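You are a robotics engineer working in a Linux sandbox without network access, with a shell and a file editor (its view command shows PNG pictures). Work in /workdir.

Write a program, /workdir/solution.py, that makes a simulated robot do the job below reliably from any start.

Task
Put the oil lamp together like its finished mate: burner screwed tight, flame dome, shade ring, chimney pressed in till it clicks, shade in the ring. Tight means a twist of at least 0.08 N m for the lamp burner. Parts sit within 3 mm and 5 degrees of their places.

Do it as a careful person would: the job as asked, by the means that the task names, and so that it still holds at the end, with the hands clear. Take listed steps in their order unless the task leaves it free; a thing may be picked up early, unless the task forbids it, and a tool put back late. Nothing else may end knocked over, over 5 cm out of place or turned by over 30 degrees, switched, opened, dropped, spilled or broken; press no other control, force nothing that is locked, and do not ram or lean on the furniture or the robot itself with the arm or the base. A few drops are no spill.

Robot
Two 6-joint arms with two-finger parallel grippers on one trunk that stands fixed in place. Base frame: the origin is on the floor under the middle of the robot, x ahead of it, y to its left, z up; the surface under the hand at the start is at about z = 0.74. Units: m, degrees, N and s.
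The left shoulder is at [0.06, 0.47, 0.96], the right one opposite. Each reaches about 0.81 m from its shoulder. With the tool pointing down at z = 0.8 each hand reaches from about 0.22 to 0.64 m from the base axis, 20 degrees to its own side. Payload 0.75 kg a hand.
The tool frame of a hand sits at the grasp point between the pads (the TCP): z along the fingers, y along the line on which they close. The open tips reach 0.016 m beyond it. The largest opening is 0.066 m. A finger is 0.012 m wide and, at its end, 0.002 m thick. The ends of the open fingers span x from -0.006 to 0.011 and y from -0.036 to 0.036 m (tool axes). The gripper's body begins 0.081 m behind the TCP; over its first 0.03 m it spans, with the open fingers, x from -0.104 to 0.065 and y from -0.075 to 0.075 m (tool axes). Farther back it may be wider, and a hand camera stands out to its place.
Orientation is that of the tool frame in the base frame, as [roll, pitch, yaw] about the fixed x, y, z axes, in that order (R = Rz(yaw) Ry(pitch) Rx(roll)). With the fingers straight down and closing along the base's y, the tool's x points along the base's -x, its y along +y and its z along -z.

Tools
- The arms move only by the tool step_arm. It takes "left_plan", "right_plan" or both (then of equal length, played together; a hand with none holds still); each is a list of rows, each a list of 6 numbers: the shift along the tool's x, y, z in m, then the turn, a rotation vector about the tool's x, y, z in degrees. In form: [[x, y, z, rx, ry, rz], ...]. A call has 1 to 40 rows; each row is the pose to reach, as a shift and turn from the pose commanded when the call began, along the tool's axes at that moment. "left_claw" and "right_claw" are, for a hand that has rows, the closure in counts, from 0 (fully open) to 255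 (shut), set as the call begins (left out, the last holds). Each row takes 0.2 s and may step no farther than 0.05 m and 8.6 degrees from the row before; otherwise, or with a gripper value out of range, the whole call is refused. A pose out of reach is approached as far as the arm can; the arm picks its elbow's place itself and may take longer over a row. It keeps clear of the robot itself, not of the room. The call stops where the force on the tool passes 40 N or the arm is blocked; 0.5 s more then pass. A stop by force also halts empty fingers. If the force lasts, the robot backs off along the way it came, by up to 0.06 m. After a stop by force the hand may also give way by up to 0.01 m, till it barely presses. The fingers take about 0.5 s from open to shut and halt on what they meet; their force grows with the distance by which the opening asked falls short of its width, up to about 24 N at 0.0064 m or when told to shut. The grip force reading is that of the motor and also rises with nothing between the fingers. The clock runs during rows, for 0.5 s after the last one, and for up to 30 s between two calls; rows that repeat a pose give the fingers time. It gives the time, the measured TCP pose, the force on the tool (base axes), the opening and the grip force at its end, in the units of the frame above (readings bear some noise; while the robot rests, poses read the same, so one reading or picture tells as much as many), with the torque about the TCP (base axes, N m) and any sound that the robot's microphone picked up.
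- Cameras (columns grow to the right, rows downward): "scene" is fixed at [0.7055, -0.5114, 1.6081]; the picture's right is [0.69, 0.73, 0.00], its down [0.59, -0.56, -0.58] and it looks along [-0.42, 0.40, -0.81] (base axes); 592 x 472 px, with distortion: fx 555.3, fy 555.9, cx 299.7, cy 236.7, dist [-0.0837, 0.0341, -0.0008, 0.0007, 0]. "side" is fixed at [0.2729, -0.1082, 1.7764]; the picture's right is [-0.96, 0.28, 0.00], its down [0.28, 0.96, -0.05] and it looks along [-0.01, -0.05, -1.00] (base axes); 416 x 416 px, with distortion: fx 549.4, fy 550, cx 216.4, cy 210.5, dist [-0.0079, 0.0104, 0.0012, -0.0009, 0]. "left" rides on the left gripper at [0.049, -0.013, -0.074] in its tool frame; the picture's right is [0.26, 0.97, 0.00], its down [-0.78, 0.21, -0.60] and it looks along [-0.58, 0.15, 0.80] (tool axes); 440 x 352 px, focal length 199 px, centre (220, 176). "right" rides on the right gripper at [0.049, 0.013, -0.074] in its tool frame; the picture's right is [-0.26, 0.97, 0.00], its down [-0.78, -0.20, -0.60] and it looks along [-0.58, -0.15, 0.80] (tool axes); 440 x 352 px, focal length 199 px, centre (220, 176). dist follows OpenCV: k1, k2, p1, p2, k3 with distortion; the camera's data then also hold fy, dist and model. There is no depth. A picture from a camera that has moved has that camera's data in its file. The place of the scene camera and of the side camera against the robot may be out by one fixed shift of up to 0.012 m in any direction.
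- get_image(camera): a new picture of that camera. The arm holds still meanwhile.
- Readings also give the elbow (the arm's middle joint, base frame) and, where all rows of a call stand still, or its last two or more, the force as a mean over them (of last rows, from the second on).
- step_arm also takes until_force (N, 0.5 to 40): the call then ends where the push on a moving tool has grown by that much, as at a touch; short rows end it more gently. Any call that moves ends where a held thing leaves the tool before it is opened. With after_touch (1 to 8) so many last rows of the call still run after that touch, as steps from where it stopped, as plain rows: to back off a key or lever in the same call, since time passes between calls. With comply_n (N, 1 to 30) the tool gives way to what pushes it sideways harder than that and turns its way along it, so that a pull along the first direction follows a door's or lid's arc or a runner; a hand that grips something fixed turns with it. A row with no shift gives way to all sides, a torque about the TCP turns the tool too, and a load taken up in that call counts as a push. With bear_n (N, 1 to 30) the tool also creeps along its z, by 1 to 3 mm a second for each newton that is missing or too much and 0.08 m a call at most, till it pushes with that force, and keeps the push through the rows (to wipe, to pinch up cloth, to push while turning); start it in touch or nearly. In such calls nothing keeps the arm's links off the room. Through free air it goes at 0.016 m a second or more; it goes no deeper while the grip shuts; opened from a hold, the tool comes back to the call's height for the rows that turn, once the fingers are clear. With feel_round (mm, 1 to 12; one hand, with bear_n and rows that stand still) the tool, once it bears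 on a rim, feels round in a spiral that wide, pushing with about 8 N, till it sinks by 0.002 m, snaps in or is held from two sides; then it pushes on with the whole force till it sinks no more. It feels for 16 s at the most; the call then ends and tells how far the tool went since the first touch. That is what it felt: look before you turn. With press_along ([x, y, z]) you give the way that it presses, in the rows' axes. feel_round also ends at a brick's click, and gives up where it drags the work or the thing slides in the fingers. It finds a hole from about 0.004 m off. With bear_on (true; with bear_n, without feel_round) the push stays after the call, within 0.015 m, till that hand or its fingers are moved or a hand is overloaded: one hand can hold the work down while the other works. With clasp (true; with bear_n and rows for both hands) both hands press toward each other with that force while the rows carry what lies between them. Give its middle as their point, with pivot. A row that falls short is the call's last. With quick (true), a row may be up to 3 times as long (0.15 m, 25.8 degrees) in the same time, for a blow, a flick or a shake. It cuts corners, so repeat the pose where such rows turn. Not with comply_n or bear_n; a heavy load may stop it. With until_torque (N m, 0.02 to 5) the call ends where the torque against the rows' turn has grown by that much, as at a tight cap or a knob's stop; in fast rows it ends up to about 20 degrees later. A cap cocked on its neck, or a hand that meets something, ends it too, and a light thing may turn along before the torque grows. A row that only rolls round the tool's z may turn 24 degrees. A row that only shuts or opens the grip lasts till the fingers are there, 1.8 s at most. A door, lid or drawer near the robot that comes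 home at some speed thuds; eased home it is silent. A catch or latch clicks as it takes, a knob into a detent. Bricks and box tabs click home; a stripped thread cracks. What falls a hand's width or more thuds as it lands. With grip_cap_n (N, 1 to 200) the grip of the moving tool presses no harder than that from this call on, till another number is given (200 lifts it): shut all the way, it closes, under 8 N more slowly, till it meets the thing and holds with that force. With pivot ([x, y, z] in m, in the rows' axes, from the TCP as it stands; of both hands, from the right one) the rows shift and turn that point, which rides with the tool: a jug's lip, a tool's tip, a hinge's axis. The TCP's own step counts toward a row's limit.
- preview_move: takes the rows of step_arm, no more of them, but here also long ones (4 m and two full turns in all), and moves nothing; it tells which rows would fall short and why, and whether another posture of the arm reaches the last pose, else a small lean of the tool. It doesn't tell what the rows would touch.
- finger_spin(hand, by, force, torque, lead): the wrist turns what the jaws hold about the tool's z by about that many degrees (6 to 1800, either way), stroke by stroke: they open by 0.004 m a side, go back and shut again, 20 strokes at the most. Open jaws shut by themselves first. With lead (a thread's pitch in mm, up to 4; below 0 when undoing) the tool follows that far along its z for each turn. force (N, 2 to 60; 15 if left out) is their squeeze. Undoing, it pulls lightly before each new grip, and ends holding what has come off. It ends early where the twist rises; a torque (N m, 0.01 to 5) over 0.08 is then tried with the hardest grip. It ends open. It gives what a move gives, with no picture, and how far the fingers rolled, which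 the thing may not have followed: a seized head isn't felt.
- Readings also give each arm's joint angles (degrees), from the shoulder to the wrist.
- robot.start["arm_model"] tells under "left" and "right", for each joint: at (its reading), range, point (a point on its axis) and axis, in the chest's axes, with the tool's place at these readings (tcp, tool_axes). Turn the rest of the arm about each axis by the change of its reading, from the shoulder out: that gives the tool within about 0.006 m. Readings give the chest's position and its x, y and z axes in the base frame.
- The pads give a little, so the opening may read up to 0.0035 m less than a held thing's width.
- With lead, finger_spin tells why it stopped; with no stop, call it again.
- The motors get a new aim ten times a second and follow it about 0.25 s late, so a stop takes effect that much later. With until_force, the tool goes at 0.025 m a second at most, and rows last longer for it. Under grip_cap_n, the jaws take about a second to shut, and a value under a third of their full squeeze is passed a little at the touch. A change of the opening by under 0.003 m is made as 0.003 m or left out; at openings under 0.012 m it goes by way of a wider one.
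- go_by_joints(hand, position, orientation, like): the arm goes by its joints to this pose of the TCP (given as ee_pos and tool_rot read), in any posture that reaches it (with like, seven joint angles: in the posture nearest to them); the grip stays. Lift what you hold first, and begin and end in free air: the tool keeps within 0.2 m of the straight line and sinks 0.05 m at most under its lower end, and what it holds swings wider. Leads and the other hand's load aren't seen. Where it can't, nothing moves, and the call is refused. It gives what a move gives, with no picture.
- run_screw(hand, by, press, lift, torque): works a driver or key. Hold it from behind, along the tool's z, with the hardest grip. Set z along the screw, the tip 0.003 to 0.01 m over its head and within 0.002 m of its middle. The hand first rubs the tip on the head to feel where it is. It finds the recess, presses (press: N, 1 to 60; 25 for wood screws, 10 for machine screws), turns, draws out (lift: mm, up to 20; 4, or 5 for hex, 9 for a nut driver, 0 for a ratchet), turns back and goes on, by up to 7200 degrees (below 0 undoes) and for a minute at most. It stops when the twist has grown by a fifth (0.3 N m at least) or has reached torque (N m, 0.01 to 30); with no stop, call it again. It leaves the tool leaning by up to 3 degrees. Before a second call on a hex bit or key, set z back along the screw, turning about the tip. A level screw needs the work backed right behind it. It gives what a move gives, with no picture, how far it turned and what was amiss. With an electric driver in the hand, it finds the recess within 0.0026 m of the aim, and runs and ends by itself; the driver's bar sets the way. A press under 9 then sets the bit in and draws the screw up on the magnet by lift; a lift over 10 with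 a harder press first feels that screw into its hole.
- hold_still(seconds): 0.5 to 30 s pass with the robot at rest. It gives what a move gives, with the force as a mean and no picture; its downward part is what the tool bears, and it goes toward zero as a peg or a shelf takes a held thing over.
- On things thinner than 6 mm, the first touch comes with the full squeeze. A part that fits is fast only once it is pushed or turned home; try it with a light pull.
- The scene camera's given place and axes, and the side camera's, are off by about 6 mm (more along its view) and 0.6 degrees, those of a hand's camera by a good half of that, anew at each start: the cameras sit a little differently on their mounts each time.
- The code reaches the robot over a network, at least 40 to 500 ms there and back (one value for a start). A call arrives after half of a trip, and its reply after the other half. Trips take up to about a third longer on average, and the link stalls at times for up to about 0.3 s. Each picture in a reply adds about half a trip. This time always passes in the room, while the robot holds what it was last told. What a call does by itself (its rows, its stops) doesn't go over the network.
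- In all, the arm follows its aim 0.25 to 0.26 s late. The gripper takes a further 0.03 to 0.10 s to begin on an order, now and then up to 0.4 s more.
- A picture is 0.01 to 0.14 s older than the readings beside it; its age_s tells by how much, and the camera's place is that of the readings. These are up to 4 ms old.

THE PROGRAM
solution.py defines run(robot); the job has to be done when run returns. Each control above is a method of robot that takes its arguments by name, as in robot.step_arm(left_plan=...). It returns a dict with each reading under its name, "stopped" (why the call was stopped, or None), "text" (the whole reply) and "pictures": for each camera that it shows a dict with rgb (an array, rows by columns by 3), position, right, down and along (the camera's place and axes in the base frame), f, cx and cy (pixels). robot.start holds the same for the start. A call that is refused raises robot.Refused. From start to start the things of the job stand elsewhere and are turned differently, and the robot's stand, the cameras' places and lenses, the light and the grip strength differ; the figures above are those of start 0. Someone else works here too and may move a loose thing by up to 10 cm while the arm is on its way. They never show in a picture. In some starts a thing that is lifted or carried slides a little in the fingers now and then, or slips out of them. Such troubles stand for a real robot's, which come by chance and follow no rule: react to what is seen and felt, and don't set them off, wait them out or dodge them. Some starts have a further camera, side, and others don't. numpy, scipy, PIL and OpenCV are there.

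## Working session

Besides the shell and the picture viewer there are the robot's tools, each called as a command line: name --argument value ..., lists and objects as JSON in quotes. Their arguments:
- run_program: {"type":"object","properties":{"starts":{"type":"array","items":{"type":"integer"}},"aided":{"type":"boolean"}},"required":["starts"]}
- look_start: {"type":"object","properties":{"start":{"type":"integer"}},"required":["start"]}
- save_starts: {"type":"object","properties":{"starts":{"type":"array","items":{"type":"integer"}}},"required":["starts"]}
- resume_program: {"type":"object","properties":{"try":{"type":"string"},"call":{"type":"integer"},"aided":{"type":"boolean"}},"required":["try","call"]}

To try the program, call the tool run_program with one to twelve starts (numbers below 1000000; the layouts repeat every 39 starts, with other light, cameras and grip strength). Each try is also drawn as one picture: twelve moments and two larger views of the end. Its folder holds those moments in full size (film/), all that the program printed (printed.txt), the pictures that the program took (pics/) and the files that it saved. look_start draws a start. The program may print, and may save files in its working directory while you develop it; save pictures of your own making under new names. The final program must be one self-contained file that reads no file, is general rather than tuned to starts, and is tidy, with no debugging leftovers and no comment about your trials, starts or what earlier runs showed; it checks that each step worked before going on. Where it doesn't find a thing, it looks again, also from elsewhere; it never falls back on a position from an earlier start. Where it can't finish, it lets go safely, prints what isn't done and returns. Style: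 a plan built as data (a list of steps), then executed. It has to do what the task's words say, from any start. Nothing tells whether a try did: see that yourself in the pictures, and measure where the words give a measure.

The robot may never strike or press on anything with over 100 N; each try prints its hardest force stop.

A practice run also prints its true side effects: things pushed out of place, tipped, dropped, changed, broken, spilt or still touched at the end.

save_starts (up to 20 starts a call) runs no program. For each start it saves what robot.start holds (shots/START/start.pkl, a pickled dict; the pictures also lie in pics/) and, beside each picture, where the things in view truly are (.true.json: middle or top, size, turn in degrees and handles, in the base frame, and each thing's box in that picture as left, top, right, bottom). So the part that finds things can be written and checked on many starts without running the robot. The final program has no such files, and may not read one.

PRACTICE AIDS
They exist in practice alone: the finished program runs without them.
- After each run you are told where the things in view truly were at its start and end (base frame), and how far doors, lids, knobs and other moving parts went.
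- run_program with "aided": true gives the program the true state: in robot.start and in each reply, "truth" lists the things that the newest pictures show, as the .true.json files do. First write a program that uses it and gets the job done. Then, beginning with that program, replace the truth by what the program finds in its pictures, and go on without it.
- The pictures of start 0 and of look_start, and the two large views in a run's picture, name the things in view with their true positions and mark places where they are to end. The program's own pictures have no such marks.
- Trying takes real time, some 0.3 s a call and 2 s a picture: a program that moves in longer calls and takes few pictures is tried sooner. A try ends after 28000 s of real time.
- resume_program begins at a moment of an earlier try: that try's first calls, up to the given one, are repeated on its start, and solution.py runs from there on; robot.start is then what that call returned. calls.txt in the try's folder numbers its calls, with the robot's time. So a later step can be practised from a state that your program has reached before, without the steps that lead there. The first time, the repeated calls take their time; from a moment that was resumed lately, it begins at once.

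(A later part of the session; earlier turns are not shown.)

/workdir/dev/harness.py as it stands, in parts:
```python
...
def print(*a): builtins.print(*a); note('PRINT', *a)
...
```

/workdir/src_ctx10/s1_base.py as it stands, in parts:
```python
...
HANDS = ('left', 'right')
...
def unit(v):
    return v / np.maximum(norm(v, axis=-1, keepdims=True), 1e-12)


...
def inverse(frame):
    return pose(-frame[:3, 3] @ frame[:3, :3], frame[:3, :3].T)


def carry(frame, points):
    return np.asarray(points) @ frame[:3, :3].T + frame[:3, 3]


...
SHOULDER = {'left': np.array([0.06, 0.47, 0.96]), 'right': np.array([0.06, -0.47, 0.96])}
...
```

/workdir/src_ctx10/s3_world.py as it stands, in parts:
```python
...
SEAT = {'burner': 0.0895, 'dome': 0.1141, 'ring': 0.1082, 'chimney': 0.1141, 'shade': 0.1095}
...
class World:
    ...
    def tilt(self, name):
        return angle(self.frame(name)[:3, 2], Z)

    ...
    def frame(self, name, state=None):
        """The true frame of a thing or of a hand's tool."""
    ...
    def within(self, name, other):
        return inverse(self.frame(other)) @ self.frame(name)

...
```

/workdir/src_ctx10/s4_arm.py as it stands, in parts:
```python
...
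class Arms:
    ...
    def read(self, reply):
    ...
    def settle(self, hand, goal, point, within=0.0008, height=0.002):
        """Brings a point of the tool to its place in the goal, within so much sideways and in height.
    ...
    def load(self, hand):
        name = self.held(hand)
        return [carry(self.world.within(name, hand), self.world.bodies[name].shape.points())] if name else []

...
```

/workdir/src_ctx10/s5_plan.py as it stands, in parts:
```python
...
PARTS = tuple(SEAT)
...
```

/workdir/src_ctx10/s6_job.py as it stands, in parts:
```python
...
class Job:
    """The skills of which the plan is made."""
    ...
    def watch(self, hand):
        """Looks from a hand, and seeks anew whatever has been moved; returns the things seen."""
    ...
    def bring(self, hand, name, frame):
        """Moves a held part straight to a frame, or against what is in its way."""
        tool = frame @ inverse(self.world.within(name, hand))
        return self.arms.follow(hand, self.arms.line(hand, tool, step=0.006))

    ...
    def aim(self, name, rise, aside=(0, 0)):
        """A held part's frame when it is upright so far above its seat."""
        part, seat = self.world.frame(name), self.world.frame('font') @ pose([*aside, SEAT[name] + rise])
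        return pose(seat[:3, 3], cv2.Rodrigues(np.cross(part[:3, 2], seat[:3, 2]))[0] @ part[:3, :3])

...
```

run_program --starts '[124,125,126,127,128,129,130,131,132,133,134,135]'

```text
start 124: the program ran to its end; ended at 458 s after 244 calls; force stops 0; side effects: none; picture: runs/050_start124/film.png
truly, at the start (base frame, m): china lamp font middle [0.557, -0.243, 0.788], turned 40.0 degrees; flame dome middle [0.429, -0.244, 0.753], turned 129.0 degrees; shade ring middle [0.402, -0.031, 0.744], turned -81.0 degrees; lamp shade middle [0.308, -0.25, 0.774], turned -48.0 degrees; lamp burner middle [0.522, -0.068, 0.76], turned -19.0 degrees; lamp chimney middle [0.243, 0.015, 0.76], turned -11.0 degrees; finished oil lamp middle [0.648, 0.03, 0.851], turned -120.0 degrees; tent card middle [0.628, 0.15, 0.765], turned -90.0 degrees; green scrap tray middle [0.463, 0.375, 0.751], turned -90.0 degrees; cracked idler wheel middle [0.348, 0.395, 0.745], turned -90.0 degrees
truly, at the end (base frame, m): china lamp font middle [0.547, -0.243, 0.788], turned 9.0 degrees; flame dome middle [0.547, -0.243, 0.868], turned 83.0 degrees; shade ring middle [0.547, -0.244, 0.853], turned -92.0 degrees; lamp shade middle [0.548, -0.243, 0.885], turned -106.0 degrees; lamp burner middle [0.551, -0.241, 0.849], turned 35.0 degrees; lamp chimney middle [0.547, -0.243, 0.908], turned 102.0 degrees; green scrap tray middle [0.463, 0.375, 0.751], turned -90.0 degrees
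The lamp is put together.

start 125: the program ran to its end; ended at 465 s after 266 calls; force stops 1, the hardest at 40 N; side effects: none; picture: runs/050_start125/film.png
truly, at the start (base frame, m): china lamp font middle [0.276, -0.07, 0.788], turned -52.0 degrees; flame dome middle [0.296, -0.169, 0.753], turned -91.0 degrees; shade ring middle [0.43, 0.066, 0.744], turned 109.0 degrees; lamp shade middle [0.297, -0.321, 0.774], turned 139.0 degrees; lamp burner middle [0.424, -0.197, 0.76], turned -24.0 degrees; lamp chimney middle [0.416, -0.089, 0.76], turned 38.0 degrees; new idler wheel middle [0.258, 0.3, 0.745], turned -90.0 degrees; cracked idler wheel middle [0.348, 0.295, 0.745], turned -90.0 degrees; finished oil lamp middle [0.648, -0.07, 0.851], turned -120.0 degrees; green scrap tray middle [0.463, 0.275, 0.751], turned -90.0 degrees
truly, at the end (base frame, m): china lamp font middle [0.274, -0.07, 0.788], turned -65.0 degrees; flame dome middle [0.274, -0.069, 0.868], turned -92.0 degrees; shade ring middle [0.273, -0.07, 0.853], turned 105.0 degrees; lamp shade middle [0.273, -0.068, 0.885], turned 120.0 degrees; lamp burner middle [0.276, -0.065, 0.849], turned 61.0 degrees; lamp chimney middle [0.274, -0.069, 0.908], turned -23.0 degrees; portable record player middle [0.378, 0.49, 0.796], turned -90.0 degrees; new idler wheel middle [0.258, 0.3, 0.745], turned -90.0 degrees; cracked idler wheel middle [0.348, 0.295, 0.745], turned -90.0 degrees; green scrap tray middle [0.463, 0.275, 0.751], turned -90.0 degrees
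Trouble when I came to screw the burner tight: the burner is not between the fingers.
Trouble when I came to screw the burner tight: the burner is not between the fingers.
The lamp is put together.

start 126: the program ran to its end; ended at 550 s after 238 calls; force stops 0; side effects: none; picture: runs/050_start126/film.png
truly, at the start (base frame, m): china lamp font middle [0.35, -0.1, 0.788], turned 177.0 degrees; flame dome middle [0.479, -0.103, 0.753], turned -128.0 degrees; shade ring middle [0.335, 0.163, 0.744], turned 79.0 degrees; lamp shade middle [0.385, -0.251, 0.774], turned -143.0 degrees; lamp burner middle [0.354, 0.039, 0.76], turned 48.0 degrees; lamp chimney middle [0.518, -0.189, 0.76], turned 23.0 degrees; green scrap tray middle [0.463, 0.375, 0.751], turned -90.0 degrees; cracked idler wheel middle [0.348, 0.395, 0.745], turned -90.0 degrees; finished oil lamp middle [0.648, 0.03, 0.851], turned -120.0 degrees; tent card middle [0.628, 0.15, 0.765], turned -90.0 degrees; new idler wheel middle [0.258, 0.4, 0.745], turned -90.0 degrees
truly, at the end (base frame, m): china lamp font middle [0.349, -0.107, 0.788], turned 172.0 degrees; flame dome middle [0.349, -0.107, 0.868], turned -173.0 degrees; shade ring middle [0.349, -0.107, 0.853], turned -1.0 degrees; lamp shade middle [0.35, -0.107, 0.885], turned -164.0 degrees; lamp burner middle [0.35, -0.102, 0.849], turned 81.0 degrees; lamp chimney middle [0.349, -0.107, 0.908], turned -38.0 degrees; new idler wheel middle [0.258, 0.4, 0.745], turned -90.0 degrees; cracked idler wheel middle [0.348, 0.395, 0.745], turned -90.0 degrees; portable record player middle [0.378, 0.59, 0.796], turned -90.0 degrees; green scrap tray middle [0.463, 0.375, 0.751], turned -90.0 degrees
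Trouble when I came to set the shade ring on the burner: the left arm does not get to its place.
The lamp is put together.

start 127: the program ran to its end; ended at 627 s after 356 calls; force stops 0; side effects: nl chimney broken; picture: runs/050_start127/film.png
truly, at the start (base frame, m): china lamp font middle [0.385, -0.041, 0.788], turned 100.0 degrees; flame dome middle [0.461, 0.096, 0.753], turned 98.0 degrees; shade ring middle [0.383, 0.219, 0.744], turned 4.0 degrees; lamp shade middle [0.288, -0.203, 0.774], turned -153.0 degrees; lamp burner middle [0.235, 0.042, 0.76], turned 135.0 degrees; lamp chimney middle [0.434, -0.263, 0.76], turned -78.0 degrees; cracked idler wheel middle [0.348, 0.395, 0.745], turned -90.0 degrees; green scrap tray middle [0.463, 0.375, 0.751], turned -90.0 degrees; new idler wheel middle [0.258, 0.4, 0.745], turned -90.0 degrees; tent card middle [0.628, 0.15, 0.765], turned -90.0 degrees; finished oil lamp middle [0.648, 0.03, 0.851], turned -120.0 degrees
truly, at the end (base frame, m): china lamp font middle [0.389, -0.043, 0.788], turned 95.0 degrees; flame dome middle [0.388, -0.042, 0.868], turned 68.0 degrees; shade ring middle [0.389, -0.042, 0.853], turned 58.0 degrees; lamp shade middle [0.288, -0.203, 0.774], turned -153.0 degrees; lamp burner middle [0.389, -0.038, 0.849], turned 92.0 degrees; lamp chimney middle [-0.048, 1.748, -59.975], turned 120.0 degrees; new idler wheel middle [0.258, 0.4, 0.745], turned -90.0 degrees; cracked idler wheel middle [0.348, 0.395, 0.745], turned -90.0 degrees; portable record player middle [0.378, 0.59, 0.796], turned -90.0 degrees; green scrap tray middle [0.463, 0.375, 0.751], turned -90.0 degrees; turntable platter middle [0.318, 0.818, 0.76], turned -90.0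 degrees
Trouble when I came to press the chimney in till it clicks: the chimney is not where it was.
Trouble when I came to press the chimney in till it clicks: the chimney is not between the fingers.
Trouble when I came to press the chimney in till it clicks: the chimney is not between the fingers.
Trouble when I came to press the chimney in till it clicks: could not find the chimney.
Trouble when I came to press the chimney in till it clicks: could not find the chimney.
Trouble when I came to press the chimney in till it clicks: could not find the chimney.
Trouble when I came to press the chimney in till it clicks: could not find the chimney.
Not done: press the chimney in till it clicks; set the shade in the ring; clear the hands and check the lamp.

start 128: the program ran to its end; ended at 697 s after 361 calls; force stops 0; side effects: none; picture: runs/050_start128/film.png
truly, at the start (base frame, m): china lamp font middle [0.503, -0.01, 0.788], turned -90.0 degrees; flame dome middle [0.617, -0.041, 0.753], turned 61.0 degrees; shade ring middle [0.433, 0.116, 0.744], turned 20.0 degrees; lamp shade middle [0.361, -0.268, 0.774], turned 69.0 degrees; lamp burner middle [0.311, 0.058, 0.76], turned -115.0 degrees; lamp chimney middle [0.563, -0.142, 0.76], turned -32.0 degrees; new idler wheel middle [0.358, 0.35, 0.745], turned -90.0 degrees; cracked idler wheel middle [0.448, 0.345, 0.745], turned -90.0 degrees; green scrap tray middle [0.563, 0.325, 0.751], turned -90.0 degrees
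truly, at the end (base frame, m): china lamp font middle [0.506, -0.33, 0.788], turned -158.0 degrees; flame dome middle [0.507, -0.33, 0.868], turned -3.0 degrees; shade ring middle [0.506, -0.33, 0.853], turned -71.0 degrees; lamp shade middle [0.505, -0.33, 0.885], turned 12.0 degrees; lamp chimney middle [0.506, -0.33, 0.908], turned -30.0 degrees; new idler wheel middle [0.358, 0.35, 0.745], turned -90.0 degrees; portable record player middle [0.478, 0.54, 0.796], turned -90.0 degrees; cracked idler wheel middle [0.448, 0.345, 0.745], turned -90.0 degrees
Trouble when I came to set the shade ring on the burner: the ring has been moved.
Trouble when I came to set the shade ring on the burner: the ring has turned in the fingers.
The lamp is put together.

start 129: the program ran to its end; ended at 504 s after 255 calls; force stops 0; side effects: none; picture: runs/050_start129/film.png
truly, at the start (base frame, m): china lamp font middle [0.444, -0.029, 0.788], turned -93.0 degrees; flame dome middle [0.531, 0.009, 0.753], turned -66.0 degrees; shade ring middle [0.549, 0.132, 0.744], turned -89.0 degrees; lamp shade middle [0.671, -0.19, 0.774], turned -108.0 degrees; lamp burner middle [0.324, -0.094, 0.76], turned 61.0 degrees; lamp chimney middle [0.453, -0.139, 0.76], turned -164.0 degrees; new idler wheel middle [0.358, 0.35, 0.745], turned -90.0 degrees; cracked idler wheel middle [0.448, 0.345, 0.745], turned -90.0 degrees; green scrap tray middle [0.563, 0.325, 0.751], turned -90.0 degrees
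truly, at the end (base frame, m): china lamp font middle [0.444, -0.037, 0.788], turned -93.0 degrees; flame dome middle [0.444, -0.037, 0.868], turned -49.0 degrees; shade ring middle [0.444, -0.036, 0.853], turned -102.0 degrees; lamp shade middle [0.444, -0.036, 0.885], turned -93.0 degrees; lamp burner middle [0.439, -0.038, 0.849], turned -162.0 degrees; lamp chimney middle [0.444, -0.037, 0.908], turned -32.0 degrees; new idler wheel middle [0.358, 0.35, 0.745], turned -90.0 degrees; portable record player middle [0.478, 0.54, 0.796], turned -90.0 degrees; cracked idler wheel middle [0.448, 0.345, 0.745], turned -90.0 degrees
The lamp is put together.

start 130: the program ran to its end; ended at 449 s after 236 calls; force stops 0; side effects: none; picture: runs/050_start130/film.png
truly, at the start (base frame, m): china lamp font middle [0.441, -0.18, 0.788], turned 97.0 degrees; flame dome middle [0.448, -0.293, 0.753], turned 102.0 degrees; shade ring middle [0.585, -0.031, 0.744], turned 108.0 degrees; lamp shade middle [0.464, -0.432, 0.774], turned 125.0 degrees; lamp burner middle [0.451, -0.055, 0.76], turned -106.0 degrees; lamp chimney middle [0.622, -0.323, 0.76], turned -176.0 degrees; new idler wheel middle [0.358, 0.2, 0.745], turned -90.0 degrees; cracked idler wheel middle [0.448, 0.195, 0.745], turned -90.0 degrees; green scrap tray middle [0.563, 0.175, 0.751], turned -90.0 degrees; portable record player middle [0.478, 0.39, 0.796], turned -90.0 degrees
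truly, at the end (base frame, m): china lamp font middle [0.443, -0.195, 0.788], turned 75.0 degrees; flame dome middle [0.443, -0.195, 0.868], turned -6.0 degrees; shade ring middle [0.444, -0.195, 0.853], turned 72.0 degrees; lamp shade middle [0.444, -0.195, 0.885], turned 120.0 degrees; lamp burner middle [0.444, -0.2, 0.849], turned -84.0 degrees; lamp chimney middle [0.443, -0.195, 0.908], turned -86.0 degrees; turntable platter middle [0.418, 0.618, 0.76], turned -90.0 degrees; portable record player middle [0.478, 0.39, 0.796], turned -90.0 degrees; new idler wheel middle [0.358, 0.2, 0.745], turned -90.0 degrees
The lamp is put together.

start 131: the program ran to its end; ended at 453 s after 237 calls; force stops 0; side effects: none; picture: runs/050_start131/film.png
truly, at the start (base frame, m): china lamp font middle [0.376, -0.204, 0.788], turned 26.0 degrees; flame dome middle [0.445, -0.327, 0.753], turned 125.0 degrees; shade ring middle [0.448, -0.002, 0.744], turned 84.0 degrees; lamp shade middle [0.667, -0.201, 0.774], turned 67.0 degrees; lamp burner middle [0.369, 0.148, 0.76], turned 140.0 degrees; lamp chimney middle [0.534, -0.154, 0.76], turned 104.0 degrees; new idler wheel middle [0.358, 0.35, 0.745], turned -90.0 degrees
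truly, at the end (base frame, m): china lamp font middle [0.369, -0.203, 0.788], turned -3.0 degrees; flame dome middle [0.369, -0.203, 0.868], turned 79.0 degrees; shade ring middle [0.369, -0.203, 0.853], turned 104.0 degrees; lamp shade middle [0.369, -0.202, 0.885], turned 79.0 degrees; lamp burner middle [0.364, -0.203, 0.849], turned -179.0 degrees; lamp chimney middle [0.369, -0.203, 0.908], turned -47.0 degrees; new idler wheel middle [0.358, 0.35, 0.745], turned -90.0 degrees; portable record player middle [0.478, 0.54, 0.796], turned -90.0 degrees; cracked idler wheel middle [0.448, 0.345, 0.745], turned -90.0 degrees
The lamp is put together.

start 132: the program ran to its end; ended at 399 s after 193 calls; force stops 0; side effects: nl ring is still touched; picture: runs/050_start132/film.png
truly, at the start (base frame, m): china lamp font middle [0.398, -0.087, 0.788], turned 80.0 degrees; flame dome middle [0.203, -0.233, 0.753], turned -118.0 degrees; shade ring middle [0.487, 0.078, 0.744], turned -90.0 degrees; lamp shade middle [0.466, -0.297, 0.774], turned 66.0 degrees; lamp burner middle [0.357, 0.13, 0.76], turned -128.0 degrees; lamp chimney middle [0.26, -0.122, 0.76], turned -74.0 degrees; cracked idler wheel middle [0.348, 0.345, 0.745], turned -90.0 degrees; new idler wheel middle [0.258, 0.35, 0.745], turned -90.0 degrees; green scrap tray middle [0.463, 0.325, 0.751], turned -90.0 degrees; finished oil lamp middle [0.648, -0.02, 0.851], turned -120.0 degrees
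truly, at the end (base frame, m): china lamp font middle [0.401, -0.092, 0.788], turned 85.0 degrees; flame dome middle [0.4, -0.092, 0.868], turned 145.0 degrees; shade ring middle [0.406, -0.1, 1.022], turned -65.0 degrees; lamp shade middle [0.466, -0.297, 0.774], turned 66.0 degrees; lamp burner middle [0.4, -0.097, 0.849], turned -98.0 degrees; lamp chimney middle [0.26, -0.122, 0.76], turned -74.0 degrees; finished oil lamp middle [0.648, -0.02, 0.851], turned -120.0 degrees; tent card middle [0.628, 0.1, 0.765], turned -90.0 degrees
Trouble when I came to set the flame dome on the burner: the dome is not where it was.
Trouble when I came to set the shade ring on the burner: the ring has turned in the fingers.
Trouble when I came to set the shade ring on the burner: there is no place for the ring.
Trouble when I came to set the shade ring on the burner: there is no place for the ring.
Trouble when I came to set the shade ring on the burner: there is no place for the ring.
Trouble when I came to set the shade ring on the burner: there is no place for the ring.
Trouble when I came to set the shade ring on the burner: there is no place for the ring.
Trouble when I came to set the shade ring on the burner: there is no place for the ring.
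Trouble when I came to put everything down: there is no place for the ring.
Trouble when I came to put everything down: there is no place for the ring.
Trouble when I came to put everything down: there is no place for the ring.
Trouble when I came to put everything down: there is no place for the ring.
Trouble when I came to put everything down: there is no place for the ring.
Trouble when I came to put everything down: there is no place for the ring.
Trouble when I came to put everything down: there is no place for the ring.
Not done: set the shade ring on the burner; press the chimney in till it clicks; set the shade in the ring; clear the hands and check the lamp.

start 133: the program ran to its end; ended at 454 s after 250 calls; force stops 0; side effects: none; picture: runs/050_start133/film.png
truly, at the start (base frame, m): china lamp font middle [0.48, -0.197, 0.788], turned -5.0 degrees; flame dome middle [0.514, -0.094, 0.753], turned 5.0 degrees; shade ring middle [0.543, 0.156, 0.744], turned -30.0 degrees; lamp shade middle [0.345, -0.182, 0.774], turned -174.0 degrees; lamp burner middle [0.312, -0.015, 0.76], turned 6.0 degrees; lamp chimney middle [0.439, 0.014, 0.76], turned -144.0 degrees; new idler wheel middle [0.358, 0.4, 0.745], turned -90.0 degrees; cracked idler wheel middle [0.448, 0.395, 0.745], turned -90.0 degrees; green scrap tray middle [0.563, 0.375, 0.751], turned -90.0 degrees; finished oil lamp middle [0.748, 0.03, 0.851], turned -120.0 degrees
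truly, at the end (base frame, m): china lamp font middle [0.477, -0.208, 0.788], turned -20.0 degrees; flame dome middle [0.477, -0.208, 0.868], turned 47.0 degrees; shade ring middle [0.477, -0.207, 0.853], turned -95.0 degrees; lamp shade middle [0.478, -0.206, 0.885], turned -158.0 degrees; lamp burner middle [0.48, -0.204, 0.849], turned 51.0 degrees; lamp chimney middle [0.477, -0.208, 0.908], turned 158.0 degrees; new idler wheel middle [0.358, 0.4, 0.745], turned -90.0 degrees; cracked idler wheel middle [0.448, 0.395, 0.745], turned -90.0 degrees; portable record player middle [0.478, 0.59, 0.796], turned -90.0 degrees
The lamp is put together.

start 134: the program ran to its end; ended at 589 s after 338 calls; force stops 0; side effects: none; picture: runs/050_start134/film.png
truly, at the start (base frame, m): china lamp font middle [0.498, -0.167, 0.788], turned 40.0 degrees; flame dome middle [0.362, -0.16, 0.753], turned 81.0 degrees; shade ring middle [0.532, 0.055, 0.744], turned -175.0 degrees; lamp shade middle [0.354, -0.076, 0.774], turned -1.0 degrees; lamp burner middle [0.384, 0.126, 0.76], turned 130.0 degrees; lamp chimney middle [0.361, -0.35, 0.76], turned 120.0 degrees; new idler wheel middle [0.308, 0.3, 0.745], turned -90.0 degrees; cracked idler wheel middle [0.398, 0.295, 0.745], turned -90.0 degrees; green scrap tray middle [0.513, 0.275, 0.751], turned -90.0 degrees
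truly, at the end (base frame, m): china lamp font middle [0.497, -0.17, 0.788], turned 22.0 degrees; flame dome middle [0.497, -0.17, 0.868], turned 25.0 degrees; shade ring middle [0.498, -0.171, 0.853], turned 159.0 degrees; lamp shade middle [0.497, -0.171, 0.885], turned -21.0 degrees; lamp burner middle [0.493, -0.172, 0.849], turned -155.0 degrees; lamp chimney middle [0.497, -0.17, 0.908], turned -22.0 degrees; portable record player middle [0.428, 0.49, 0.796], turned -90.0 degrees; new idler wheel middle [0.308, 0.3, 0.745], turned -90.0 degrees; cracked idler wheel middle [0.398, 0.295, 0.745], turned -90.0 degrees
The lamp is put together.

start 135: the program ran to its end; ended at 630 s after 300 calls; force stops 0; side effects: none; picture: runs/050_start135/film.png
truly, at the start (base frame, m): china lamp font middle [0.412, -0.12, 0.788], turned 24.0 degrees; flame dome middle [0.405, -0.476, 0.753], turned 7.0 degrees; shade ring middle [0.382, 0.05, 0.744], turned -135.0 degrees; lamp shade middle [0.466, -0.267, 0.774], turned 164.0 degrees; lamp burner middle [0.268, -0.237, 0.76], turned -109.0 degrees; lamp chimney middle [0.485, -0.425, 0.76], turned -62.0 degrees; cracked idler wheel middle [0.348, 0.245, 0.745], turned -90.0 degrees; green scrap tray middle [0.463, 0.225, 0.751], turned -90.0 degrees; new idler wheel middle [0.258, 0.25, 0.745], turned -90.0 degrees; finished oil lamp middle [0.648, -0.12, 0.851], turned -120.0 degrees; tent card middle [0.628, 0.0, 0.765], turned -90.0 degrees
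truly, at the end (base frame, m): china lamp font middle [0.405, -0.132, 0.788], turned 0.0 degrees; flame dome middle [0.405, -0.132, 0.868], turned -3.0 degrees; shade ring middle [0.405, -0.131, 0.853], turned -165.0 degrees; lamp shade middle [0.406, -0.131, 0.885], turned 162.0 degrees; lamp burner middle [0.409, -0.134, 0.849], turned -25.0 degrees; lamp chimney middle [0.405, -0.132, 0.908], turned -117.0 degrees; portable record player middle [0.378, 0.44, 0.796], turned -90.0 degrees; new idler wheel middle [0.258, 0.25, 0.745], turned -90.0 degrees; cracked idler wheel middle [0.348, 0.245, 0.745], turned -90.0 degrees; green scrap tray middle [0.463, 0.225, 0.751], turned -90.0 degrees
Trouble when I came to set the shade ring on the burner: the ring has been moved.
Trouble when I came to press the chimney in till it clicks: the chimney is not between the fingers.
The lamp is put together.
```

View /workdir/runs/050_start127/film.png

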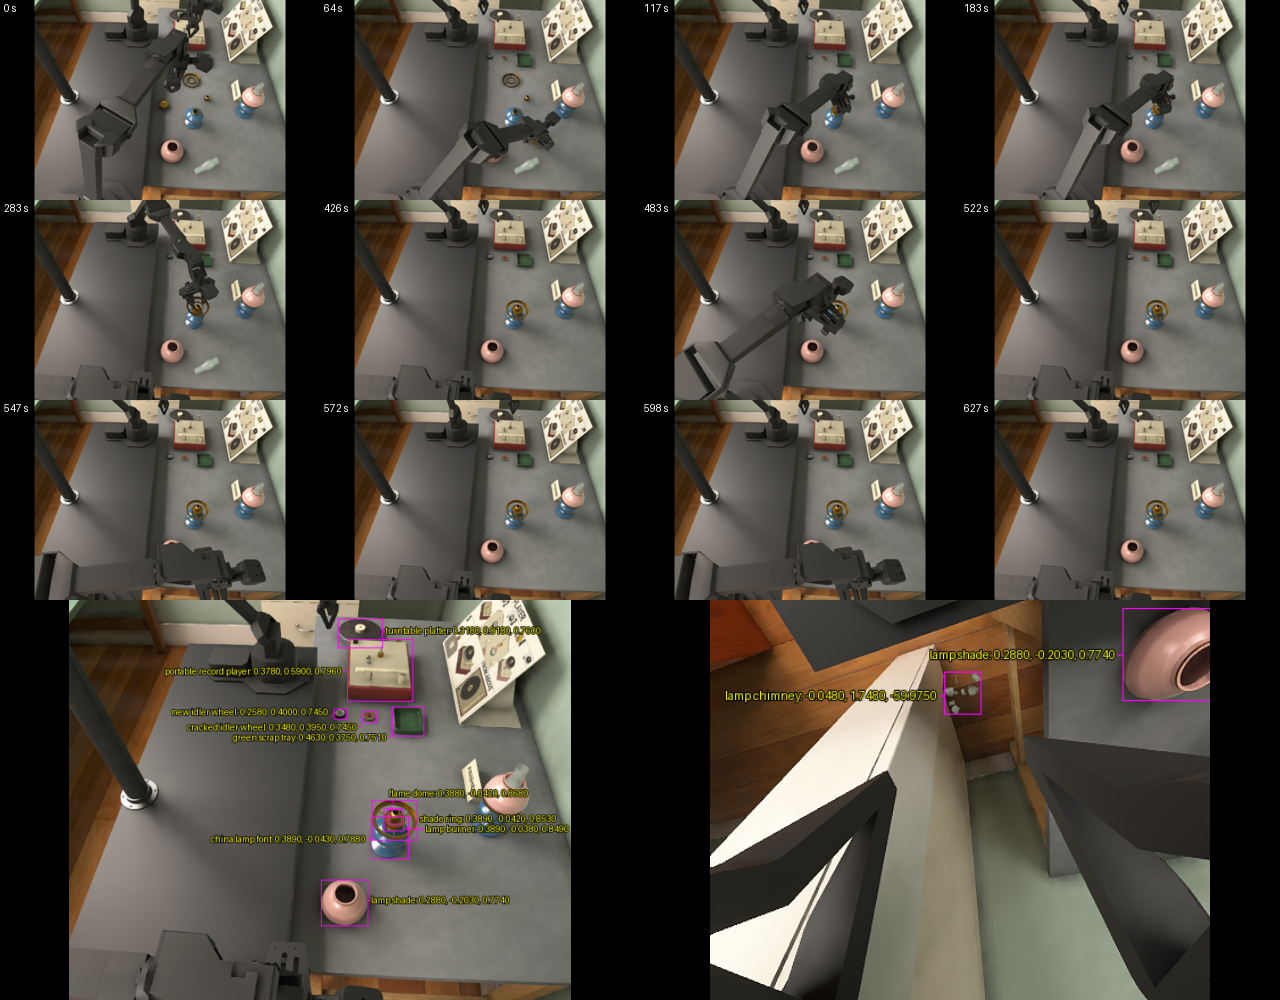

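View /workdir/runs/050_start132/film.png

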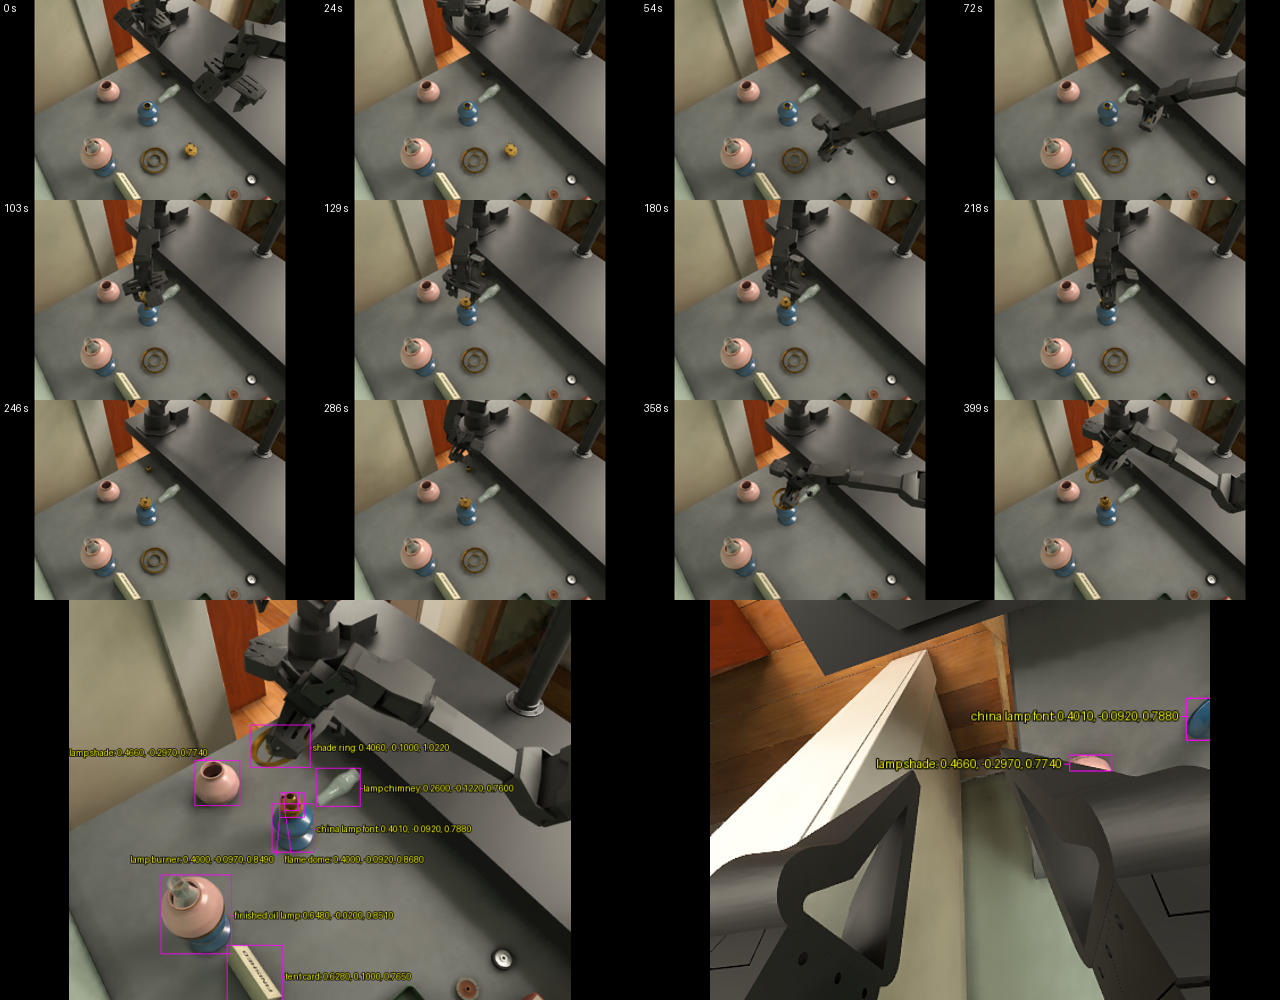

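```bash
cd /workdir && ls runs/050_start127/pics | grep png | tr '\n' ' ' | tail -c 1500; echo; ls runs/050_start132/pics | grep png | tr '\n' ' ' | tail -c 700; echo; sed -n 195,356p runs/050_start127/calls.txt | awk '{printf "%s:%s:%s ", $1,$2,substr($4,1,3)}'
```

```text
 196_right.png 199_right.png 202_right.png 204_right.png 207_right.png 209_right.png 211_right.png 216_right.png 217_scene.png 218_side.png 221_right.png 224_right.png 227_right.png 231_right.png 233_right.png 237_right.png 241_right.png 244_right.png 246_right.png 248_right.png 250_right.png 252_right.png 254_right.png 260_right.png 263_right.png 265_right.png 267_right.png 269_right.png 271_right.png 276_right.png 279_scene.png 280_side.png 282_scene.png 283_side.png 284_right.png 286_scene.png 287_side.png 288_right.png 290_scene.png 291_side.png 292_right.png 295_scene.png 296_side.png 297_left.png 299_scene.png 300_side.png 301_left.png 303_scene.png 304_side.png 305_left.png 307_scene.png 308_side.png 310_scene.png 311_side.png 312_right.png 314_scene.png 315_side.png 316_right.png 318_scene.png 319_side.png 320_right.png 323_scene.png 324_side.png 325_left.png 327_scene.png 328_side.png 329_left.png 331_scene.png 332_side.png 333_left.png 335_scene.png 336_side.png 338_scene.png 339_side.png 340_right.png 342_scene.png 343_side.png 344_right.png 346_scene.png 347_side.png 348_right.png 351_scene.png 352_side.png 353_left.png 355_scene.png 356_side.png 357_left.png 359_scene.png 360_side.png 361_left.png 363_scene.png 364_side.png 366_scene.png 367_side.png 368_right.png 370_scene.png 371_side.png 372_right.png 374_scene.png 375_side.png 376_right.png 379_scene.png 380_side.png 381_left.png 383_scene.png 384_side.png 385_left.png 387_scene.png 388_side.png 389_left.png 
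ft.png 029_left.png 031_left.png 034_left.png 036_left.png 039_left.png 045_left.png 051_right.png 053_right.png 055_right.png 058_right.png 060_right.png 063_right.png 065_right.png 068_right.png 079_right.png 090_right.png 101_right.png 111_right.png 123_right.png 128_right.png 129_scene.png 130_side.png 131_right.png 134_right.png 138_scene.png 139_side.png 140_scene.png 141_side.png 144_right.png 149_right.png 154_right.png 157_right.png 160_right.png 162_right.png 164_right.png 167_right.png 171_right.png 173_right.png 178_right.png 183_left.png 186_left.png 189_left.png 191_left.png 193_left.png 195_left.png 197_left.png 203_left.png 205_left.png 208_left.png 211_left.png 215_left.png 
195:348.8:ste 196:350.2:ste 197:350.2:get 198:353.0:ste 199:354.4:ste 200:354.4:get 201:356.0:ste 202:356.0:get 203:358.6:ste 204:360.2:ste 205:362.6:ste 206:362.7:get 207:368.8:ste 208:369.6:go_ 209:370.7:ste 210:370.8:get 211:372.8:ste 212:372.8:get 213:375.2:ste 214:375.2:get 215:376.7:ste 216:376.8:get 217:379.5:ste 218:379.5:get 219:386.9:ste 220:386.9:get 221:389.3:ste 222:389.4:get 223:391.2:ste 224:392.8:ste 225:394.2:ste 226:396.6:ste 227:396.6:get 228:398.0:ste 229:404.4:ste 230:404.4:get 231:406.9:ste 232:407.0:get 233:409.3:ste 234:409.3:get 235:410.8:ste 236:410.9:get 237:413.4:ste 238:413.4:get 239:415.6:ste 240:417.2:ste 241:419.6:ste 242:419.6:get 243:421.8:go_ 244:426.1:ste 245:426.2:get 246:426.4:get 247:432.1:ste 248:432.2:get 249:432.4:get 250:432.6:get 251:438.1:ste 252:438.1:get 253:438.4:get 254:438.5:get 255:445.9:ste 256:446.0:get 257:446.2:get 258:446.4:get 259:452.9:ste 260:456.3:ste 261:456.3:get 262:456.5:get 263:456.7:get 264:461.8:ste 265:461.8:get 266:462.0:get 267:462.2:get 268:470.4:ste 269:470.4:get 270:470.6:get 271:470.8:get 272:476.1:ste 273:476.1:get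 274:476.4:get 275:482.6:ste 276:482.7:get 277:482.8:get 278:483.0:get 279:488.4:ste 280:488.5:get 281:488.7:get 282:488.9:get 283:496.6:ste 284:496.7:get 285:496.9:get 286:497.1:get 287:503.5:ste 288:506.7:ste 289:506.7:get 290:506.9:get 291:507.1:get 292:512.5:ste 293:512.6:get 294:512.8:get 295:513.0:get 296:521.5:ste 297:521.5:get 298:521.8:get 299:522.0:get 300:527.2:ste 301:527.3:get 302:527.5:get 303:533.0:ste 304:533.0:get 305:533.2:get 306:533.4:get 307:539.0:ste 308:539.0:get 309:539.2:get 310:539.4:get 311:546.9:ste 312:546.9:get 313:547.1:get 314:547.4:get 315:553.7:ste 316:556.9:ste 317:557.0:get 318:557.2:get 319:557.4:get 320:562.7:ste 321:562.8:get 322:563.0:get 323:563.2:get 324:571.6:ste 325:571.7:get 326:571.9:get 327:572.1:get 328:577.6:ste 329:577.6:get 330:577.9:get 331:583.6:ste 332:583.7:get 333:583.9:get 334:584.0:get 335:589.6:ste 336:589.7:get 337:589.9:get 338:590.1:get 339:597.7:ste 340:597.7:get 341:597.9:get 342:598.1:get 343:604.5:ste 344:607.6:ste 345:607.7:get 346:607.9:get 347:608.1:get 348:613.3:ste 349:613.4:get 350:613.6:get 351:613.8:get 352:621.8:ste 353:621.9:get 354:622.1:get 355:622.3:get 356:627.4:ste 
```

```bash
cd /workdir && cat > dev/sheet.py <<'E'
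import cv2,numpy as np,sys
run,cols=sys.argv[1],int(sys.argv[2]); n=sys.argv[3:]
ims=[cv2.resize(cv2.imread(f'/workdir/runs/{run}/pics/{k}.png'),(400,320)) for k in n]
for i,k in zip(ims,n): cv2.putText(i,k,(5,18),0,0.6,(0,255,255),2)
while len(ims)%cols: ims.append(ims[0]*0)
cv2.imwrite('/workdir/out/sheet.png',np.vstack([np.hstack(ims[i:i+cols]) for i in range(0,len(ims),cols)]))
E
python3 dev/sheet.py 050_start127 4 227_right 233_right 237_right 246_right 248_right 250_right 252_right 254_right 260_right 263_right 271_right 276_right; cp out/sheet.png out/s127.png; python3 dev/sheet.py 050_start132 3 195_left 197_left 203_left 205_left 208_left 211_left; cp out/sheet.png out/s132.png; for k in 241 248 250 252 254 260 263 265 267 269 271 276; do python3 -c "
import json;d=json.load(open('/workdir/runs/050_start127/pics/${k}_right.json'));print($k,d['position'],d['along'])"; done
```

```text
241 [0.4179, -0.3614, 0.8676] [0.139, 0.9028, -0.4068]
248 [0.4177, -0.3612, 0.8039] [0.1455, 0.904, -0.4019]
250 [0.4188, -0.3622, 0.8434] [0.1426, 0.9021, -0.4072]
252 [0.4831, -0.2888, 0.9433] [-0.3657, 0.3815, -0.849]
254 [0.4842, -0.2891, 0.9155] [-0.3671, 0.383, -0.8477]
260 [0.4849, -0.2903, 0.9376] [-0.3716, 0.3771, -0.8483]
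263 [0.3925, -0.2695, 0.9725] [0.6513, 0.2589, -0.7133]
265 [0.3921, -0.2687, 0.9372] [0.6496, 0.2565, -0.7157]
267 [0.3929, -0.2696, 0.9083] [0.6465, 0.2607, -0.7169]
269 [0.3929, -0.2699, 0.9078] [0.6465, 0.2597, -0.7174]
271 [0.3931, -0.2707, 0.9486] [0.6446, 0.2595, -0.7191]
276 [0.3929, -0.2617, 1.0529] [0.7094, 0.3082, -0.6339]
```

View /workdir/out/s127.png

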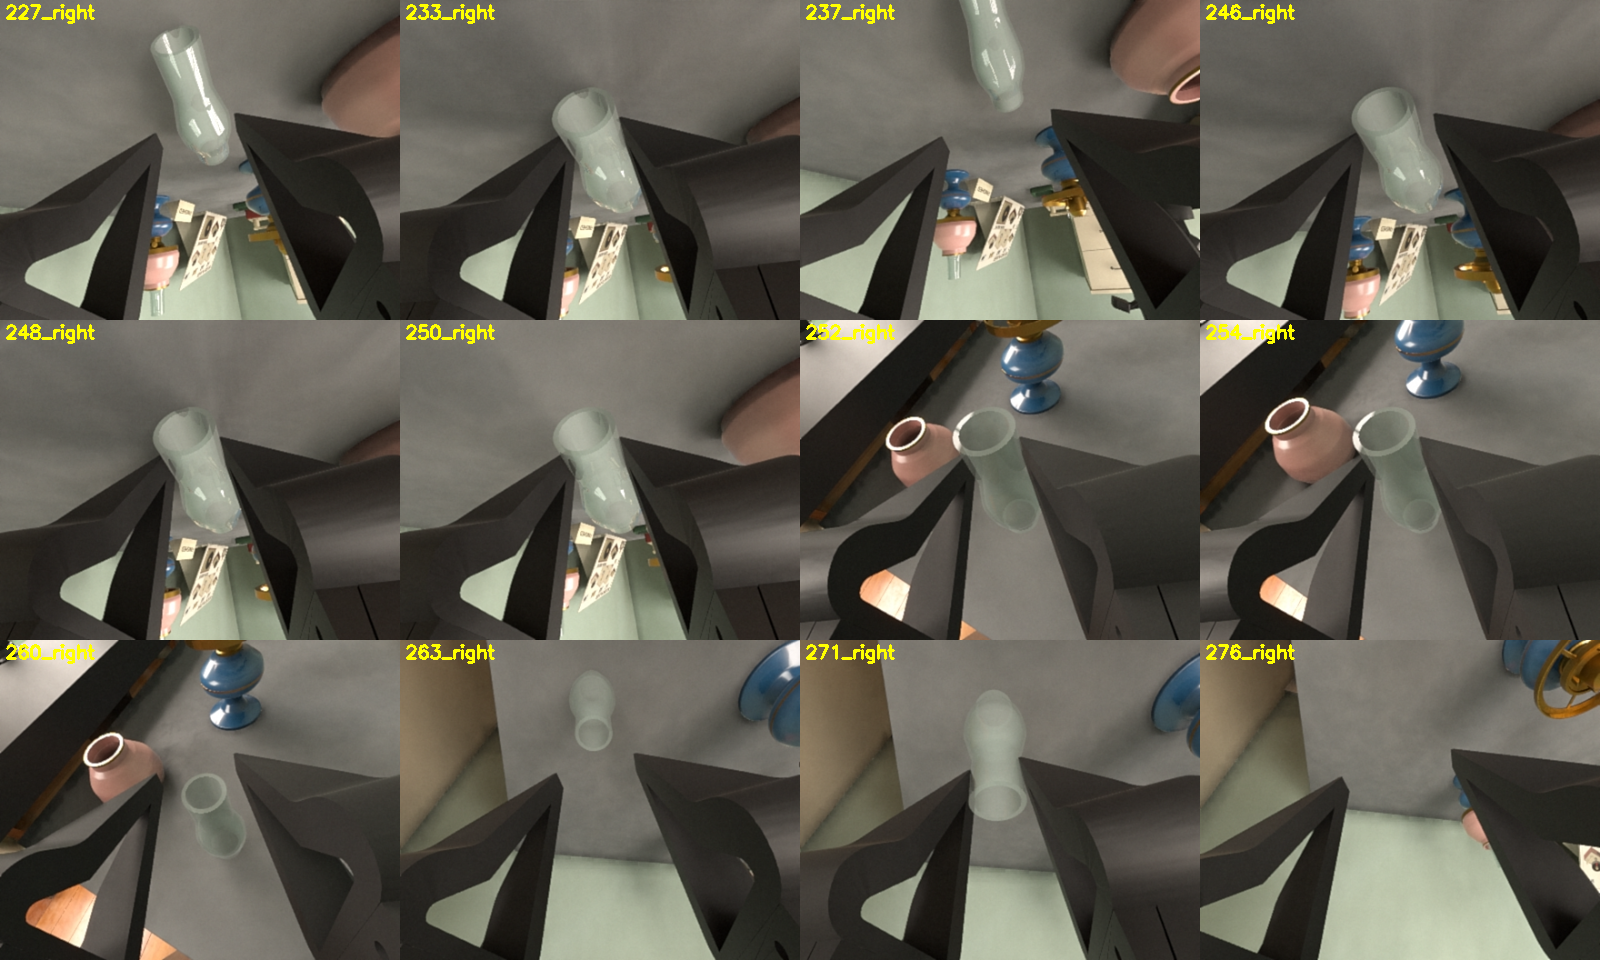

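View /workdir/out/s132.png

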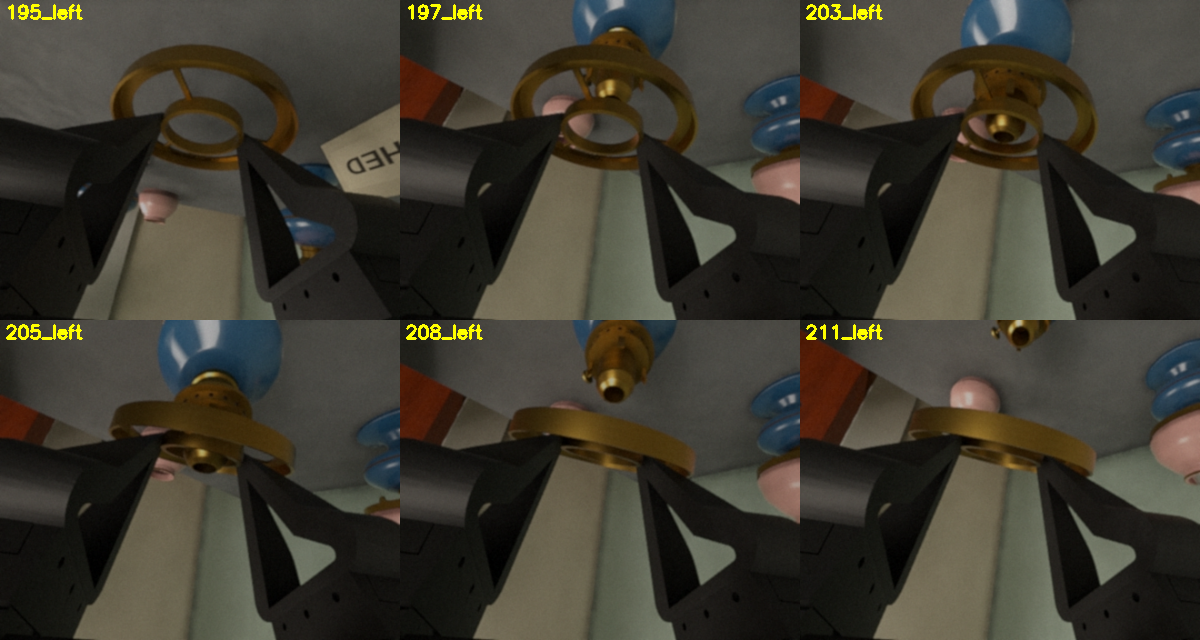

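```bash
cd /workdir && cat > dev/sinks.py <<'E'
import sys,glob,re
part=sys.argv[1]
for pre in sys.argv[2:]:
  for d in sorted(glob.glob(f'/workdir/runs/{pre}*')):
    try: L=open(d+'/log.txt').read().split('\n')
    except FileNotFoundError: continue
    for i,l in enumerate(L):
        if l.startswith('>> sink') and f' {part} ' in l:
            q=next(x for x in L[i::-1] if 'settle' in x); q=re.sub(r'[ .]+',' ',q.split(' q ')[1])
            mis=[]
            for x in L[i+1:]:
                if x.startswith(('>> leave','PRINT','>> regrip')) or 'until_torque' in x: end=x[:5] if x[0]!='P' else x[-30:]; break
                if 'misfit' in x: mis.append(','.join(f'{float(v):.1f}' for v in re.findall(r'-?\d+\.\d*',x)))
            print(d.split('/')[-1][4:].replace('start',''),l.split()[2][0],q,' | '.join(mis),end if end[0]!='>' else '')
E
python3 dev/sinks.py ring 033 037 044 046 049 | awk '{n=gsub(/\|/,"|"); if(n>0 || NR%4==0) print}'; python3 dev/sinks.py ring 033 037 044 046 049 | wc -l
```

```text
79 r [42 29 83 -1 47 1 ] -1.2,0.7,0.0,0.4 
81 r [ 12 -4 132 -3 33 8 ] 3.4,-4.0,3.7,1.6 | 3.7,-2.5,1.9,1.3 
82 r [28 29 83 1 49 -1 ] 4.3,-2.3,9.0,1.5 | 2.5,-1.6,8.1,1.0 | 3.5,-2.1,7.5,1.1 | 3.7,-1.7,7.9,1.0 oes not go down onto its seat.
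82 r [28 29 82 1 49 -1 ] 3.0,-2.3,7.8,1.2 | 2.9,-1.3,7.6,1.1 | 3.9,-1.6,7.6,1.0 | 4.0,-1.8,7.1,1.2 oes not go down onto its seat.
82 r [29 29 83 0 49 -1 ] 4.3,-2.6,8.3,1.3 | 3.1,-2.0,6.6,1.3 | 3.3,-0.8,5.5,1.1 | 4.9,-1.3,6.3,1.4 oes not go down onto its seat.
84 r [ 24 12 111 4 38 -10 ] -1.1,-2.1,-0.2,0.6 
58 l [58 27 87 1 45 -2 ] -0.6,-0.1,-0.2,0.6 
88 l [57 42 61 0 58 -1 ] 0.7,0.8,-1.2,0.2 
91 r [ 28 14 110 30 33 -55 ] -3.2,-2.0,2.9,0.8 | -1.7,0.8,-0.6,0.4 
92 r [ 40 7 117 3 35 -8 ] -0.9,1.9,0.1,0.9 
100 r [49 29 83 -2 48 7 ] 0.3,1.0,-0.2,0.3 
104 l [ 65 36 72 4 52 -11 ] 0.4,-1.1,-0.6,0.3 
108 r [40 19 99 -5 42 10 ] 3.2,1.9,3.3,1.0 | 2.6,1.3,2.1,0.8 | 3.3,2.4,2.4,1.0 | 3.4,1.1,-0.7,0.6 
100 r [48 29 83 -2 48 6 ] 1.3,0.8,1.4,0.6 
111 r [ 33 15 105 -2 40 4 ] 2.2,1.2,2.2,0.7 | 1.6,1.6,-0.3,0.8 
5 l [ 55 47 54 5 50 -12 ] 0.9,-1.0,0.2,0.5 
9 l [63 51 44 0 65 1 ] 2.1,-3.2,6.2,1.0 | 1.1,-0.3,-0.2,0.3 
120 r [ 11 -5 133 2 33 -4 ] 0.7,0.1,-0.3,0.5 
122 l [62 41 62 0 57 1 ] 0.9,-2.6,3.3,0.9 | 1.1,-2.6,2.9,1.0 | 0.4,-1.6,0.5,0.6 
23 l [ 52 9 114 -4 37 10 ] 1.1,-0.8,-0.2,0.7 
55
```

```bash
cd /workdir && python3 - <<'E'
import cv2,numpy as np
a=cv2.imread('runs/048_start122/pics/049_right.png')[100:240,130:330]; b=cv2.imread('runs/050_start132/pics/208_left.png')[0:140,130:330]; c=cv2.imread('runs/050_start132/pics/203_left.png')[50:190,130:330]
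cv2.imwrite('out/prong.png',cv2.resize(np.hstack([a,b,c]),None,fx=2.6,fy=2.6,interpolation=cv2.INTER_CUBIC))
E
```

```text
(no output)
```

View /workdir/out/prong.png

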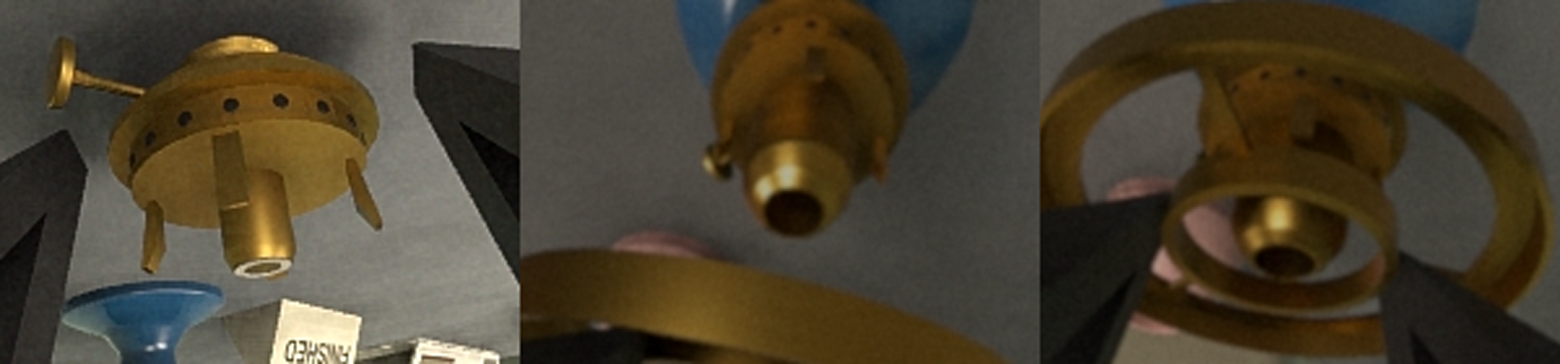

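```bash
cd /workdir && grep -h "MARK offered ring" runs/044_start108/log.txt runs/046_start9/log.txt runs/049_start122/log.txt runs/046_start111/log.txt runs/033_start82/log.txt; cat > dev/e14.py <<'E'

def experiment(robot):
    job = Job(robot); w = job.world; name = next(n for n in PARTS if w.bodies[n].parent in HANDS); hand = w.bodies[name].parent
    def show():
        out = unit((w.frame(hand)[:3, 3] - SHOULDER[hand]) * [1, 1, 0]); d = w.frame(name)[:3, 3] - carry(w.frame('font'), Z * SEAT[name])
        return f'({d @ out * 1e3:.1f} {np.cross(Z, out) @ d * 1e3:.1f} {d[2] * 1e3:.0f})'
    def at(rise):
        held = w.within(name, hand); job.arms.settle(hand, job.aim(name, rise) @ inverse(held), held[:3, 3])
    for stages in ((0.032,), (0.056, 0.05, 0.044, 0.038, 0.032), (0.032,), (0.056, 0.05, 0.044, 0.038, 0.032)):
        at(0.085); at(0.06); o = [show()]
        for rise in stages: job.bring(hand, name, job.aim(name, rise)); o.append(show())
        builtins.print(*o, 'err', (w.joints[hand] - job.arms.command[hand] - job.arms.lag[hand])[[1, 2, 4]])
    at(0.025); o = [show()]
    for rise in (0.021, 0.017, 0.012, 0.007, 0.002, -0.003): job.bring(hand, name, job.aim(name, rise)); o.append(show())
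    job.watch(hand); builtins.print(*o, 'seen', show(), round(w.tilt(name)))
E
python3 dev/mk.py e14.py 044_start108 $(grep "MARK offered ring" runs/044_start108/log.txt | tail -1 | awk '{print $4}')
```

```text
MARK offered ring 202
MARK offered ring 144
MARK offered ring 208
MARK offered ring 184
MARK offered ring 145
MARK offered ring 161
MARK offered ring 178
MARK offered ring 194
```

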